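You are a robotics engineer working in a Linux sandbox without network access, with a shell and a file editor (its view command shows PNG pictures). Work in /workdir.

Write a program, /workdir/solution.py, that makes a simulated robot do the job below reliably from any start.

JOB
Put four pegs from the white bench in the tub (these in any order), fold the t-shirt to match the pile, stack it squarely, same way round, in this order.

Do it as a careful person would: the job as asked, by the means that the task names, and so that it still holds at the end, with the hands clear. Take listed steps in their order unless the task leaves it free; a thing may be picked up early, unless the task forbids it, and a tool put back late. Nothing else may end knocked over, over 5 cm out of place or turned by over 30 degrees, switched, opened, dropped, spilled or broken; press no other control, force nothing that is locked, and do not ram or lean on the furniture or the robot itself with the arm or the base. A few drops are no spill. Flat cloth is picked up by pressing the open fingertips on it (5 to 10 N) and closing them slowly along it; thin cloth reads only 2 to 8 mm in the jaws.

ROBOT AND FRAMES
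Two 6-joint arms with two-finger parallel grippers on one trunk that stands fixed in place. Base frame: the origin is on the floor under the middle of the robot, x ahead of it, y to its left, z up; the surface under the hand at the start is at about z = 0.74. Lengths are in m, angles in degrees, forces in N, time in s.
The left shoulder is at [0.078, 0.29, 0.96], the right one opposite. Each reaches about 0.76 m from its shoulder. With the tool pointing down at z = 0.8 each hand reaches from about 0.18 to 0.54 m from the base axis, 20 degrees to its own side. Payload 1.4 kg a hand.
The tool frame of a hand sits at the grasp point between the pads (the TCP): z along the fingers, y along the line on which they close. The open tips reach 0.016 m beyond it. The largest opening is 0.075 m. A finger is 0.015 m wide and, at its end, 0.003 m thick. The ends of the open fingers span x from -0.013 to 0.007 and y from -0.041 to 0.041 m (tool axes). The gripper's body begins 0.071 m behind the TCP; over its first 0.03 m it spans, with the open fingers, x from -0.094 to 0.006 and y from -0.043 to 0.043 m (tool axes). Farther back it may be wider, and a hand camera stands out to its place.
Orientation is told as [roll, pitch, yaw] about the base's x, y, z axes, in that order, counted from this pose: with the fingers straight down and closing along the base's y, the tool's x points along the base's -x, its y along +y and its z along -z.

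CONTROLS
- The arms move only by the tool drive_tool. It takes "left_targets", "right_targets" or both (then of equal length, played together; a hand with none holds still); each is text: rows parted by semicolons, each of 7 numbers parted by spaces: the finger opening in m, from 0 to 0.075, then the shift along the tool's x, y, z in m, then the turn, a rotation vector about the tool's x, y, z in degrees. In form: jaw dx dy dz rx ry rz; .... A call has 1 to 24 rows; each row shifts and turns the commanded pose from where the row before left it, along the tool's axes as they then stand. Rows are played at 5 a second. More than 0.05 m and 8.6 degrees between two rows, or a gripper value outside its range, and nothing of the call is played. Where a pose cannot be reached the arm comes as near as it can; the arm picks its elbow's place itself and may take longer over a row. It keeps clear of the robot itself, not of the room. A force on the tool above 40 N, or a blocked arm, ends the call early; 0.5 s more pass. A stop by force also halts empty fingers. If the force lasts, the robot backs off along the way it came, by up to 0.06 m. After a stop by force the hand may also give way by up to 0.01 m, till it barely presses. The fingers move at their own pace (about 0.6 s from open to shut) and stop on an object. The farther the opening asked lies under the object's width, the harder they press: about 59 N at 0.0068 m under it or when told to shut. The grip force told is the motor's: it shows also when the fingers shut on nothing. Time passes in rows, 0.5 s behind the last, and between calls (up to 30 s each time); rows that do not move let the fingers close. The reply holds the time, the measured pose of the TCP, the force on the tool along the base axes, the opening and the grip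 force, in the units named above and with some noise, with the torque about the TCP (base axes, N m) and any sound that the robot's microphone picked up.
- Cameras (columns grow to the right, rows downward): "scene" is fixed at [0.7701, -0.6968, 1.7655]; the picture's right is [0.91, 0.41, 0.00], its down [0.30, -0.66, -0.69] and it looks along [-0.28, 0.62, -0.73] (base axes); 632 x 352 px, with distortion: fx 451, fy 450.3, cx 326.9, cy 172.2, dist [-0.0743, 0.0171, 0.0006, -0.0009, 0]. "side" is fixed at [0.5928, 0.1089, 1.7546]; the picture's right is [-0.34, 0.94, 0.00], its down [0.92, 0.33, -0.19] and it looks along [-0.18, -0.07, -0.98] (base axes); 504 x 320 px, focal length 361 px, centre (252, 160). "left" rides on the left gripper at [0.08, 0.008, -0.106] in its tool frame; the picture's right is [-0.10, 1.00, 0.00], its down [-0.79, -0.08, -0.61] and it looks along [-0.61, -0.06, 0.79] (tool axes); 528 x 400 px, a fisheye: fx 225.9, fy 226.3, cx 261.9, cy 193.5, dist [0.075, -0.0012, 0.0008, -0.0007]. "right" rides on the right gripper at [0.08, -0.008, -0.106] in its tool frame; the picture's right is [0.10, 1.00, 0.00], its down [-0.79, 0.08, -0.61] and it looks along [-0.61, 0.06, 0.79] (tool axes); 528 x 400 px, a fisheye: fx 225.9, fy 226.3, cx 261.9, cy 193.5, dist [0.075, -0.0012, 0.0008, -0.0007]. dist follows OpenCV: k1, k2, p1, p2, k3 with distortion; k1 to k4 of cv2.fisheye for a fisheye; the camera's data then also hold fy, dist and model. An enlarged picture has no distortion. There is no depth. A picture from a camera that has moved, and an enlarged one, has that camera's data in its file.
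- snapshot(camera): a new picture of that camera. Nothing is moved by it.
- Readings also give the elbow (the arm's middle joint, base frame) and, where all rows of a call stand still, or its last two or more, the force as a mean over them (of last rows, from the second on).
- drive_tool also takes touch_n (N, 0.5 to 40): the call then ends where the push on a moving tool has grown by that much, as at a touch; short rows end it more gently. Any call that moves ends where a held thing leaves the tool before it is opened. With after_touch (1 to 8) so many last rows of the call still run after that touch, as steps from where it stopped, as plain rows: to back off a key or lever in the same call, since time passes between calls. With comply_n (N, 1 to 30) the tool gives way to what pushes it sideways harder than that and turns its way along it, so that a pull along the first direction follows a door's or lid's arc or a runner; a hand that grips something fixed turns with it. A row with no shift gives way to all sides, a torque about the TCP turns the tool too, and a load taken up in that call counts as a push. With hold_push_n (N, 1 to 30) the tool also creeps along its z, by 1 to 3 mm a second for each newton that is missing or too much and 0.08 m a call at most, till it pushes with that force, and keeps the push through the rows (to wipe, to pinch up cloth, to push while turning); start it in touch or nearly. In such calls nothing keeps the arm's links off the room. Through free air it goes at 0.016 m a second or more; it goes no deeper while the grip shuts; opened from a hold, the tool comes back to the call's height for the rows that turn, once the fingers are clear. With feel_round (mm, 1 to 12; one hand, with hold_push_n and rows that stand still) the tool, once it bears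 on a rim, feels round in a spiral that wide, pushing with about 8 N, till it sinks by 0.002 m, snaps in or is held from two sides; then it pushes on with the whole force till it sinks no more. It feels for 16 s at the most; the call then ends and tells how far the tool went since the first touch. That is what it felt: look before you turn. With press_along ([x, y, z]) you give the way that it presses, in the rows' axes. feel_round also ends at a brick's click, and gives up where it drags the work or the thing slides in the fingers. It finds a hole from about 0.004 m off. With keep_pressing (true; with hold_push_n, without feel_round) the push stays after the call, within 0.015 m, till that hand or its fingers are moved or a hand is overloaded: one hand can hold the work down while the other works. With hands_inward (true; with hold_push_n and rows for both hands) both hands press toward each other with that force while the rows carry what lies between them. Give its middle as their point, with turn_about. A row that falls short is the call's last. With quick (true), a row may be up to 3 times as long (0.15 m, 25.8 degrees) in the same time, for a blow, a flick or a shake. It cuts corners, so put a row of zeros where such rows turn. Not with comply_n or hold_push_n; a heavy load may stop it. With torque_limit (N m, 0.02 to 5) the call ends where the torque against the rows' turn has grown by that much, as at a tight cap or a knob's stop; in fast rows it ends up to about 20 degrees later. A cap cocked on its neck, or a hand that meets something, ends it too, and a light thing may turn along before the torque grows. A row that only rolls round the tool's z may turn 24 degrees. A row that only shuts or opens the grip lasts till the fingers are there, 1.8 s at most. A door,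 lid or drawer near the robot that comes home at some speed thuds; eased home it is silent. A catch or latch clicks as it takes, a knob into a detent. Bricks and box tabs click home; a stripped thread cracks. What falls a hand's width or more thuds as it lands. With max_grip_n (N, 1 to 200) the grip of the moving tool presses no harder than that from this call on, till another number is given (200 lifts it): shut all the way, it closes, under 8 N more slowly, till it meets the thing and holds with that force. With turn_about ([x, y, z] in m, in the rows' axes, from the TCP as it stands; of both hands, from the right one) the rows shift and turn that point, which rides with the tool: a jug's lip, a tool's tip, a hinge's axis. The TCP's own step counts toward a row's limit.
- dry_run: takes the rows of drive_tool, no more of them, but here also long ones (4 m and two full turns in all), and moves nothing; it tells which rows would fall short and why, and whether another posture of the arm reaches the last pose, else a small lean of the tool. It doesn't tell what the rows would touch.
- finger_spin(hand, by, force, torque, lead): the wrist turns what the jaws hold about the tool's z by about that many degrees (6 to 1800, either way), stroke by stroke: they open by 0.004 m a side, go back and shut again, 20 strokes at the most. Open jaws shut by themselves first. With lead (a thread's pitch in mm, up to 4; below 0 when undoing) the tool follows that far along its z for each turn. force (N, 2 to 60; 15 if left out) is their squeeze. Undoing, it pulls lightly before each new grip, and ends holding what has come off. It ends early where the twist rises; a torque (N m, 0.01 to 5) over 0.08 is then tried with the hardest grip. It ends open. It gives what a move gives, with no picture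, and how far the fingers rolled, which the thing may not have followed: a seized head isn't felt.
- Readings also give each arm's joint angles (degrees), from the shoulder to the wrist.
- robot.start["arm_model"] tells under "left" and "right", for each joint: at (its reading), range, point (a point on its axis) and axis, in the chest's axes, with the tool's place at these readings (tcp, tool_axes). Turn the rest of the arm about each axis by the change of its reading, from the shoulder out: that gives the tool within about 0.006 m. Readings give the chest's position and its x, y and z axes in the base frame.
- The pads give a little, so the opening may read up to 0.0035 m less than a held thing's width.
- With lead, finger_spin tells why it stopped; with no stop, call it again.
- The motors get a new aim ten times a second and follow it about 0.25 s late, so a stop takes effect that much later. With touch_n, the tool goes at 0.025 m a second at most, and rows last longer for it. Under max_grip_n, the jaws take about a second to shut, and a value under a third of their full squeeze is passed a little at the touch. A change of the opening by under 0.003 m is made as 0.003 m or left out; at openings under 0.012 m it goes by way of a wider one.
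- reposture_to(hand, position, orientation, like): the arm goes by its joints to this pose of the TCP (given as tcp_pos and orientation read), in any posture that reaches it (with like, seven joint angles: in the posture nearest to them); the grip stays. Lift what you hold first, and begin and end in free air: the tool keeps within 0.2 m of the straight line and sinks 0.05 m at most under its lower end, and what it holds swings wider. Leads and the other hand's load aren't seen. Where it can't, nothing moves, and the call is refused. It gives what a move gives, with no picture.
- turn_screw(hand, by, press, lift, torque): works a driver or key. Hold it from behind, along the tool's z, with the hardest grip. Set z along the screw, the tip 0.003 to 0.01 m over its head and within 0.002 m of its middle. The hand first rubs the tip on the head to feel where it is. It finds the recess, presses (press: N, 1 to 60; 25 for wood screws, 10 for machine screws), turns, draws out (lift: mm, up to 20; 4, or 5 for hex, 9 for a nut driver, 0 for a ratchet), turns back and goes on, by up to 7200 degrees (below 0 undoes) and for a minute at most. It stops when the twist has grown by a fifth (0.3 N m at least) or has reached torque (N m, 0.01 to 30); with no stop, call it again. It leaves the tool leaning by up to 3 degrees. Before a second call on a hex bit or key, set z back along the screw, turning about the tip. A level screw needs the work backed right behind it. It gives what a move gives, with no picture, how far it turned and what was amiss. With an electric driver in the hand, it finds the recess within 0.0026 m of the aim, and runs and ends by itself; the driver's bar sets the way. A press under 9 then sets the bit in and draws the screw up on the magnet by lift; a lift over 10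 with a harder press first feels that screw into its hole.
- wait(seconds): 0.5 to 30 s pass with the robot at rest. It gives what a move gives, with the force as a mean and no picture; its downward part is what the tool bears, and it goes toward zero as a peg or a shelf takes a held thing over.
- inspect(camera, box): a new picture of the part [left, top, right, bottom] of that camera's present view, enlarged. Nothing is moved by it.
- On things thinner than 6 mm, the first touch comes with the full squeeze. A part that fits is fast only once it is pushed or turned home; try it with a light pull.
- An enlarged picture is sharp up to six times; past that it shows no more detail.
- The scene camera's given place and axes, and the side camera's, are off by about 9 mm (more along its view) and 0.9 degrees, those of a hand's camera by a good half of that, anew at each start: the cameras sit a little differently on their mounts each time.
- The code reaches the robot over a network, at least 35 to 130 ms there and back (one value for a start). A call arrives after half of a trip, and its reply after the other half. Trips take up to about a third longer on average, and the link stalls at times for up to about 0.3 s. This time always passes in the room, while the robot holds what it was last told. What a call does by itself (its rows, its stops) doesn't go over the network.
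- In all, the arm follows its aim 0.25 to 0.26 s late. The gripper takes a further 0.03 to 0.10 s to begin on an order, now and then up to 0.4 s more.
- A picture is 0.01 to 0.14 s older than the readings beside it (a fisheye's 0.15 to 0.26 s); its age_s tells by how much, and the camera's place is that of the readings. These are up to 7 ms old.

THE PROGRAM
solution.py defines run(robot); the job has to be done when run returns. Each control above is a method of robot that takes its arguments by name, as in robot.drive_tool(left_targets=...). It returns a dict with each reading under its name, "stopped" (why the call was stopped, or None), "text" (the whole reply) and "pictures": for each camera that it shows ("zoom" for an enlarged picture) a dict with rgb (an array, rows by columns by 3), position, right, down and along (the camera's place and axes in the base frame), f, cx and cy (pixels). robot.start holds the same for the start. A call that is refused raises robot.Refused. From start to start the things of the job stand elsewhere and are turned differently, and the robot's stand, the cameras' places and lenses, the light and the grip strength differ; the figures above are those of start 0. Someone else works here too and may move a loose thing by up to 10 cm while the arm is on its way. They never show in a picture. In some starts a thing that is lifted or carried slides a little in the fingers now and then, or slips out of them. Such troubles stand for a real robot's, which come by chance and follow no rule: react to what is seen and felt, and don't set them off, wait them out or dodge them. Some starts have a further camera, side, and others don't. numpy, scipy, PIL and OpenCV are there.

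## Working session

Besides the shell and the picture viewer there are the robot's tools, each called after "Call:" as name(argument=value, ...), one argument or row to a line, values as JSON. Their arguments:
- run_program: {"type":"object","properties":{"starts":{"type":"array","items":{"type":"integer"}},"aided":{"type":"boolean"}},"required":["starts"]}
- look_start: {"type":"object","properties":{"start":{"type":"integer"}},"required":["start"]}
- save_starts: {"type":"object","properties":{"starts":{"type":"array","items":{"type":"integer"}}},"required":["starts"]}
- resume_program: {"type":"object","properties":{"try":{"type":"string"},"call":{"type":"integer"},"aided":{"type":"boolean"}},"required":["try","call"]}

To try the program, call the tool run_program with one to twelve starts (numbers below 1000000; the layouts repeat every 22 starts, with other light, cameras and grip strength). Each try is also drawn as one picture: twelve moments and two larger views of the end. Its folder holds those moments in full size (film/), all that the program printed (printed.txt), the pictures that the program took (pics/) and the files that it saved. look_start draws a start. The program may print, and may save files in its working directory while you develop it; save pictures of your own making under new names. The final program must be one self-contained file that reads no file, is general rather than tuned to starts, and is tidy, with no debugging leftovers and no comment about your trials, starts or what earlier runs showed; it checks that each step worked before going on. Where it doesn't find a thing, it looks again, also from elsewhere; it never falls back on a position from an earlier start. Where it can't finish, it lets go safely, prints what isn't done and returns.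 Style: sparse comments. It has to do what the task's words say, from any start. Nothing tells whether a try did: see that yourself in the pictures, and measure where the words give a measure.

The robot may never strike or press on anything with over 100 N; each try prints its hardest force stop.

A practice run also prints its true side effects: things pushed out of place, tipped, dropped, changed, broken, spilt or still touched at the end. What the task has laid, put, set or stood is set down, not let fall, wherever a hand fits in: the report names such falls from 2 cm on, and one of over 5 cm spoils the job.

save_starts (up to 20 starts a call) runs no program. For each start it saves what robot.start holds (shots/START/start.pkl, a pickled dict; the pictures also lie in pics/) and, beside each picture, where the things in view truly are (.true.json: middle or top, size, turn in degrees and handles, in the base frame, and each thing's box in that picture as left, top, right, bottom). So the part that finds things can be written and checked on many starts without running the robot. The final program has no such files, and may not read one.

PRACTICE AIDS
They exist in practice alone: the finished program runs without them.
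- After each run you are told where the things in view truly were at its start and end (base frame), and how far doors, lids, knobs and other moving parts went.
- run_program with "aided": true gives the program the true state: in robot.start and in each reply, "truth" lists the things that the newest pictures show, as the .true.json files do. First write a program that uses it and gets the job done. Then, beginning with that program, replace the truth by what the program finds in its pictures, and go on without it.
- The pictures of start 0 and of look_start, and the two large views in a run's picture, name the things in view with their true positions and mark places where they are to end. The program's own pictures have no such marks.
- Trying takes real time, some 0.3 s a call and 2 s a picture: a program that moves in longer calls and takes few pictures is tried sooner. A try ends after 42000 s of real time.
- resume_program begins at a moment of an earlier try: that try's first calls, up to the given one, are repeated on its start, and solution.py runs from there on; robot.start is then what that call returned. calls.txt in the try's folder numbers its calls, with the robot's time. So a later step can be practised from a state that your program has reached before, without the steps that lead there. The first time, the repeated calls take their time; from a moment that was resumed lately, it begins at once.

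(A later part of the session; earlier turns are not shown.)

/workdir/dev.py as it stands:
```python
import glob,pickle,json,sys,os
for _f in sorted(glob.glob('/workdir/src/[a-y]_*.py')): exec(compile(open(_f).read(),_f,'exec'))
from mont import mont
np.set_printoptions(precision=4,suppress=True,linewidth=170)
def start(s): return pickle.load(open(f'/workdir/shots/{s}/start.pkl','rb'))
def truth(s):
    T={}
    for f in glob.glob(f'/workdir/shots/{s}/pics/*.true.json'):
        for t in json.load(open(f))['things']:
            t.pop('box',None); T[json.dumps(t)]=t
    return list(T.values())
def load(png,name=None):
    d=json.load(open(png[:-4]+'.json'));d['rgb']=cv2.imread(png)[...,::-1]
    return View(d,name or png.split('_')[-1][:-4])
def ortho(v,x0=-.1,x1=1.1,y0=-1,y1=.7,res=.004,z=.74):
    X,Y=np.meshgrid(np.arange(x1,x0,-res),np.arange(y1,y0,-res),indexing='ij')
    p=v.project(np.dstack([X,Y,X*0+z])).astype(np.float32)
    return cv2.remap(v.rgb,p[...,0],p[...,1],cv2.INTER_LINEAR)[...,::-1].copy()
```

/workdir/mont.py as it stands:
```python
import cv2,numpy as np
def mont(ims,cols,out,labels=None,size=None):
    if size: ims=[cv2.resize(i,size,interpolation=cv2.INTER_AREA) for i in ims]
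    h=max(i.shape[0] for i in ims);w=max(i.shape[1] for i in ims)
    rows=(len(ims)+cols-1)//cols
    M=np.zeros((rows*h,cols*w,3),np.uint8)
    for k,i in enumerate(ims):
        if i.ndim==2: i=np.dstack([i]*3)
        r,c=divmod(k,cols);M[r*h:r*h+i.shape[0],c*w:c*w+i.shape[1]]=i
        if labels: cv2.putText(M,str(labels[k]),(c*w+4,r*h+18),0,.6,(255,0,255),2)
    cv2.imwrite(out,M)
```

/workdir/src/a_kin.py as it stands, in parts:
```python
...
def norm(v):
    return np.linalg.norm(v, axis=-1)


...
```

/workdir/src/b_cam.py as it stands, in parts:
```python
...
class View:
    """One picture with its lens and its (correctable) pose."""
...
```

View /workdir/v/a.png

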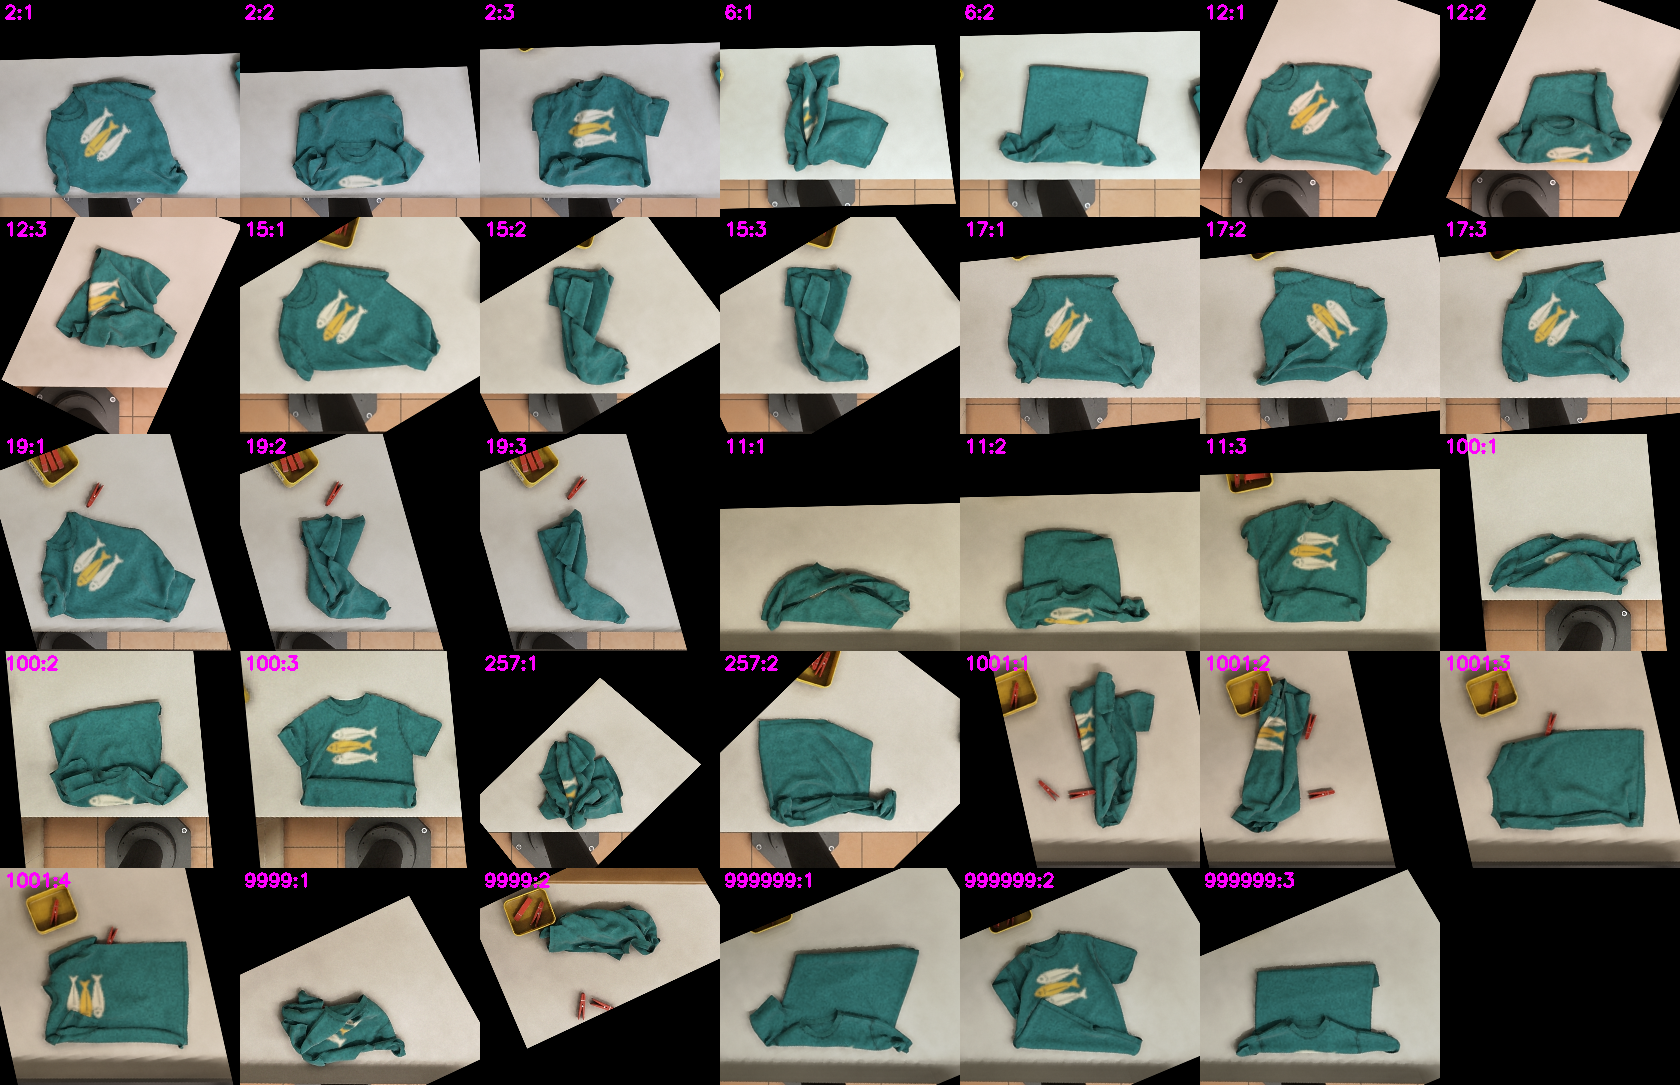

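```bash
cd /workdir && cat > tmp/a8b.py <<'E'
exec(open('dev.py').read())
ims=[];lab=[]
for s,i in [(100,3),(1001,3),(11,3),(1001,4),(999999,2),(6,2)]:
    Z=sorted(glob.glob(f'runs/008_start{s}/pics/*_zoom.png'))[3::4]
    v=load(Z[i]); im=ortho(v,.2,.7,-.3,.3,.001,.745)
    for k in range(0,600,50):
        cv2.line(im,(k,0),(k,6 if k%100 else 14),(0,0,255));cv2.line(im,(0,k),(6 if k%100 else 14,k),(0,0,255))
    ims.append(im); lab.append(f'{s}:{i}')
mont(ims,3,'v/a.png',lab)
for s in range(22):
    T=truth(s);P=[t for t in T if 'pile' in t['name'] or 'folded' in t['name']]
    if s==0: print(P)
    P=max(P,key=lambda t:t.get('centre',t.get('top'))[2])
    c=np.array(P.get('centre',P.get('top')))[:2]
    H=[t for t in T if t['name']=='teal t-shirt'][0]
    print(s,c,P.get('yaw'),'d',round(norm(c-[.06,-.3]),3),'collar',round(norm(c+[.11,0]-[.06,-.3]),3),'heap',H['centre'][:2])
E
python3 tmp/a8b.py
```

```text
[]Traceback (most recent call last):
  File "/workdir/tmp/a8b.py", line 13, in <module>
    P=max(P,key=lambda t:t.get('centre',t.get('top'))[2])
ValueError: max() iterable argument is empty
```

View /workdir/v/a.png

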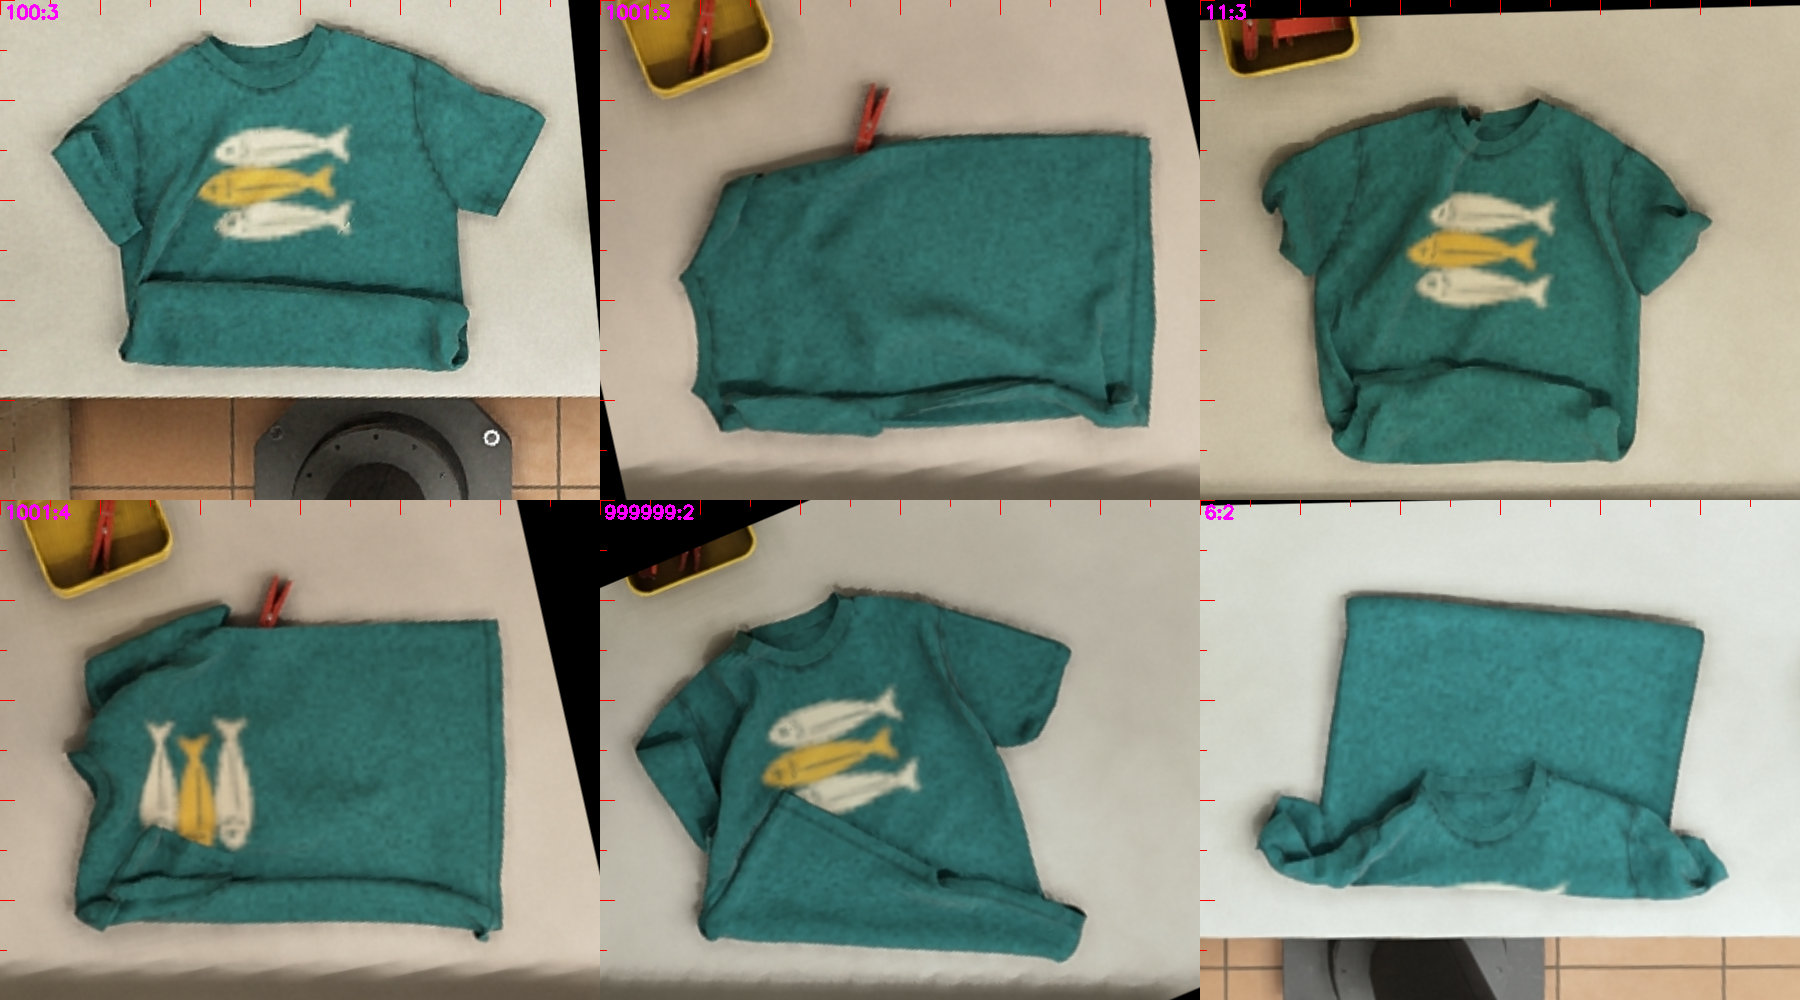

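```bash
cd /workdir
cat > tmp/a8c.py <<'E'
exec(open('dev.py').read())
print({t['name'] for t in truth(0)})
for s in range(22):
    T=truth(s);P=[t for t in T if 'shirt' in t['name'] and t['name']!='teal t-shirt' or 'stack' in t['name'] or 'tee' in t['name']]
    if s==0: print(P)
    if not P: continue
    P=max(P,key=lambda t:t.get('centre',t.get('top'))[2])
    c=np.array(P.get('centre',P.get('top')))[:2]
    H=[t for t in T if t['name']=='teal t-shirt'][0]
    print(s,c,P.get('yaw'),'d',round(norm(c-[.06,-.3]),3),'collar',round(norm(c+[.11,0]-[.06,-.3]),3),'heap',H['centre'][:2])
E
python3 tmp/a8c.py; cat runs/008_start100/pics/085_zoom.json | head -c 600; ls runs/008_start100 runs/008_start100/film
```

```text
{'peg tub', 'tub', 'peg', 'teal t-shirt'}
[]
3 [ 0.095 -0.298] -140.0 d 0.035 collar 0.145 heap [0.343, -0.147]
18 [ 0.396 -0.473] -74.0 d 0.378 collar 0.478 heap [0.349, -0.214]
{"position": [0.4782, -0.1963, 1.6838], "right": [0.9957, 0.0928, 0.0], "down": [0.0859, -0.9216, -0.3786], "along": [-0.0351, 0.3769, -0.9256], "f": 492.3, "cx": 244.7, "cy": 60.1, "age_s": 0.078}runs/008_start100:
calls.txt
film
film.png
log.txt
pics
printed.txt
solution.py

runs/008_start100/film:
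00_0s.png
01_9s.png
02_23s.png
03_29s.png
04_41s.png
05_51s.png
06_62s.png
07_73s.png
08_82s.png
09_88s.png
10_94s.png
11_95s.png
```

```bash
cd /workdir && cat > tmp/a8d.py <<'E'
exec(open('dev.py').read())
ims=[];lab=[]
res=.005
for s in range(22):
    S=start(s);A=[ortho(View(S['pictures'][c],c),-.1,1.1,-.95,.7,res,.76) for c in('side','scene')]
    im=np.where((A[0].sum(-1)>0)[...,None],A[0],A[1]).copy()
    P=lambda x,y:(int((.7-y)/res),int((1.1-x)/res))
    for r in(.52,.66): cv2.circle(im,P(.06,-.3),int(r/res),(0,0,255),1);cv2.circle(im,P(.06,.3),int(r/res),(255,0,0),1)
    ims.append(im);lab.append(s)
mont(ims,5,'v/a.png',lab)
print([t for t in truth(3) if t['name']!='peg'])
E
python3 tmp/a8d.py
```

```text
[{'name': 'peg tub', 'top': [0.774, -0.106, 0.744], 'size': [0.124, 0.104], 'yaw': 17.0}, {'name': 'teal t-shirt', 'centre': [0.343, -0.147, 0.77], 'corners': [[0.451, -0.197, 0.746], [0.355, -0.048, 0.749], [0.262, -0.041, 0.755], [0.32, -0.251, 0.753]], 'top_z': 0.828, 'own_corners': [[0.269, -0.118, 0.742], [0.329, -0.175, 0.745], [0.321, -0.231, 0.741], [0.299, -0.052, 0.741]], 'lies_open': 0.18, 'neck': [0.439, -0.184, 0.749]}, {'name': 'folded teal t-shirt', 'centre': [0.095, -0.298, 0.771], 'size': [0.215, 0.244, 0.021], 'yaw': -140.0, 'tilt': 0, 'foot_top_z': [0.761, 0.781]}, {'name': 'folded teal t-shirt', 'centre': [0.084, -0.305, 0.75], 'size': [0.215, 0.244, 0.021], 'yaw': -143.0, 'tilt': 0, 'foot_top_z': [0.738, 0.762]}]
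```

View /workdir/v/a.png

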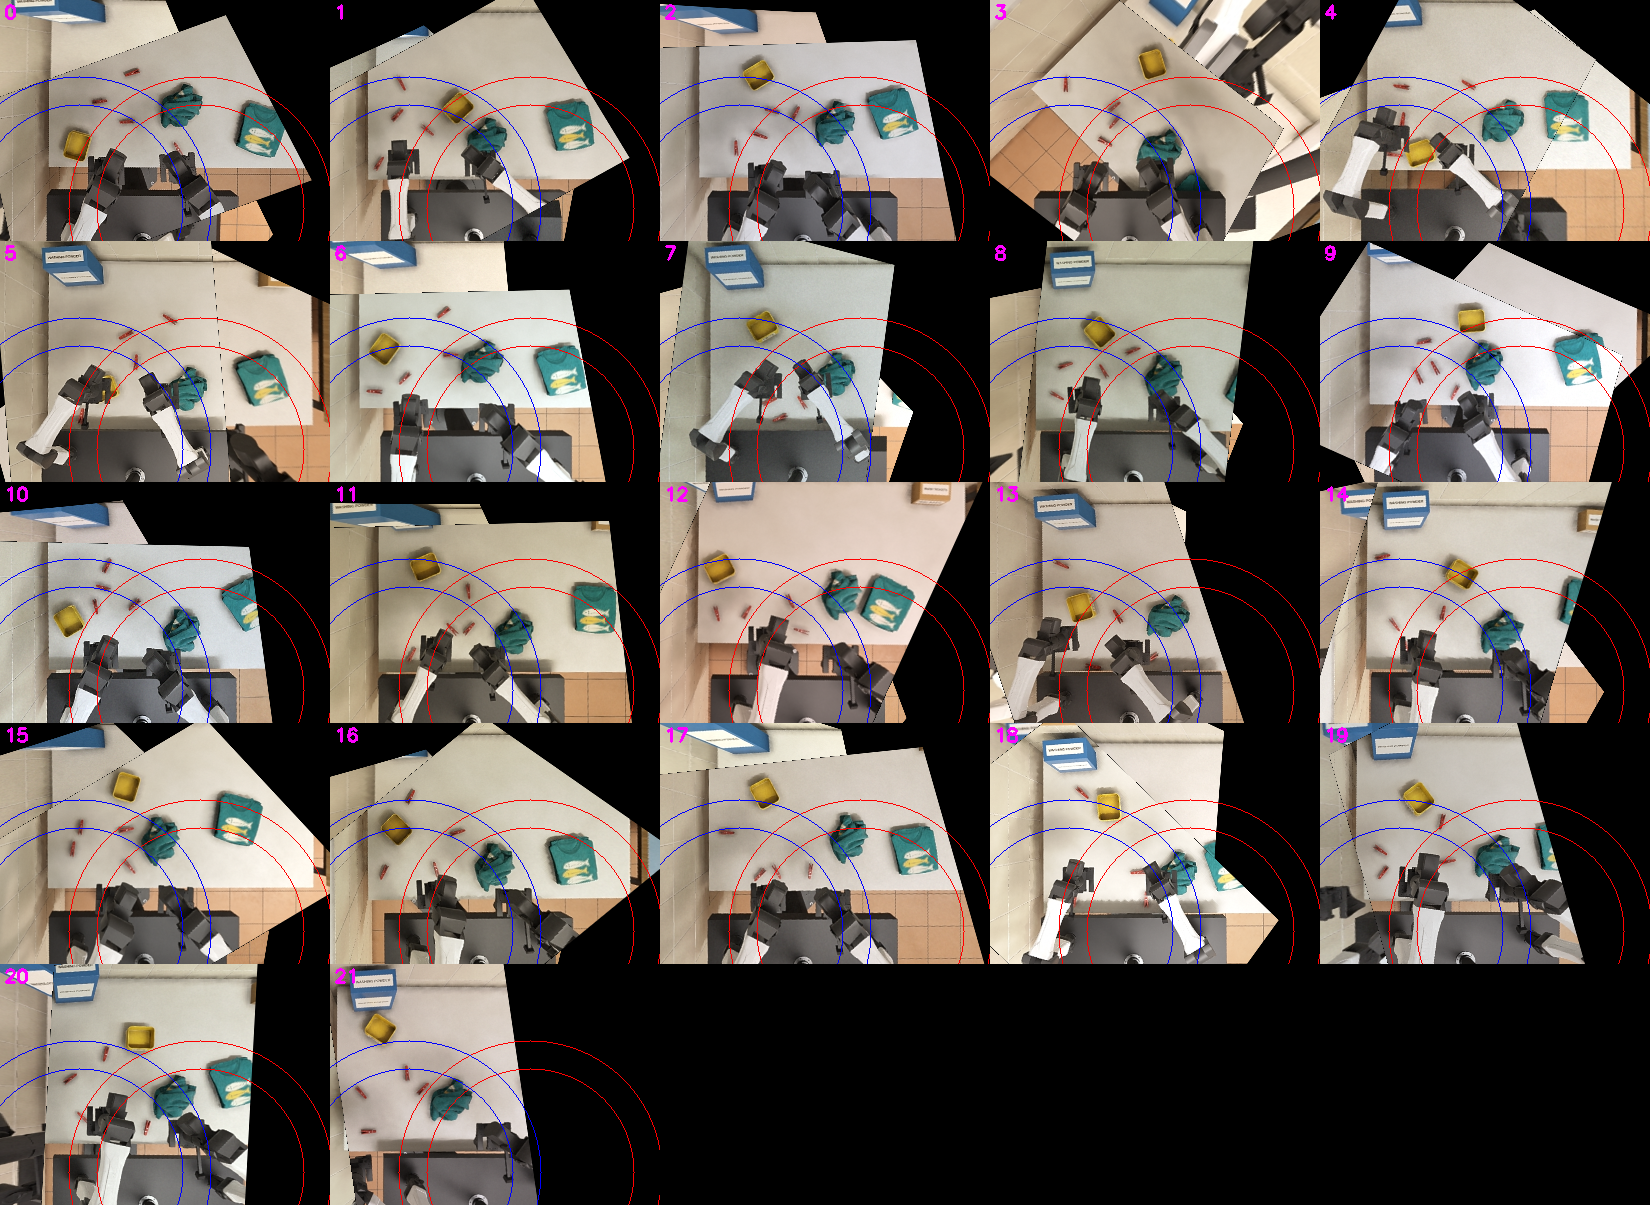

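```bash
cd /workdir && cat > tmp/a8e.py <<'E'
exec(open('dev.py').read())
ims=[];lab=[]
for s,i in [(100,3),(1001,3),(1001,4)]:
    Z=sorted(glob.glob(f'runs/008_start{s}/pics/*_zoom.png'))
    L=sorted(glob.glob(f'runs/008_start{s}/pics/*_scene.png'))
    for k in (0,2): 
        im=cv2.imread(Z[4*i+k]);f=min(520/im.shape[1],340/im.shape[0]);ims.append(cv2.resize(im,None,fx=f,fy=f));lab.append(f'{s}:{i}')
    im=cv2.imread(L[1+2*i]);f=min(520/im.shape[1],340/im.shape[0]);ims.append(cv2.resize(im,None,fx=f,fy=f));lab.append('hang')
mont(ims,3,'v/a.png',lab)
E
python3 tmp/a8e.py
```

```text
(no output)
```

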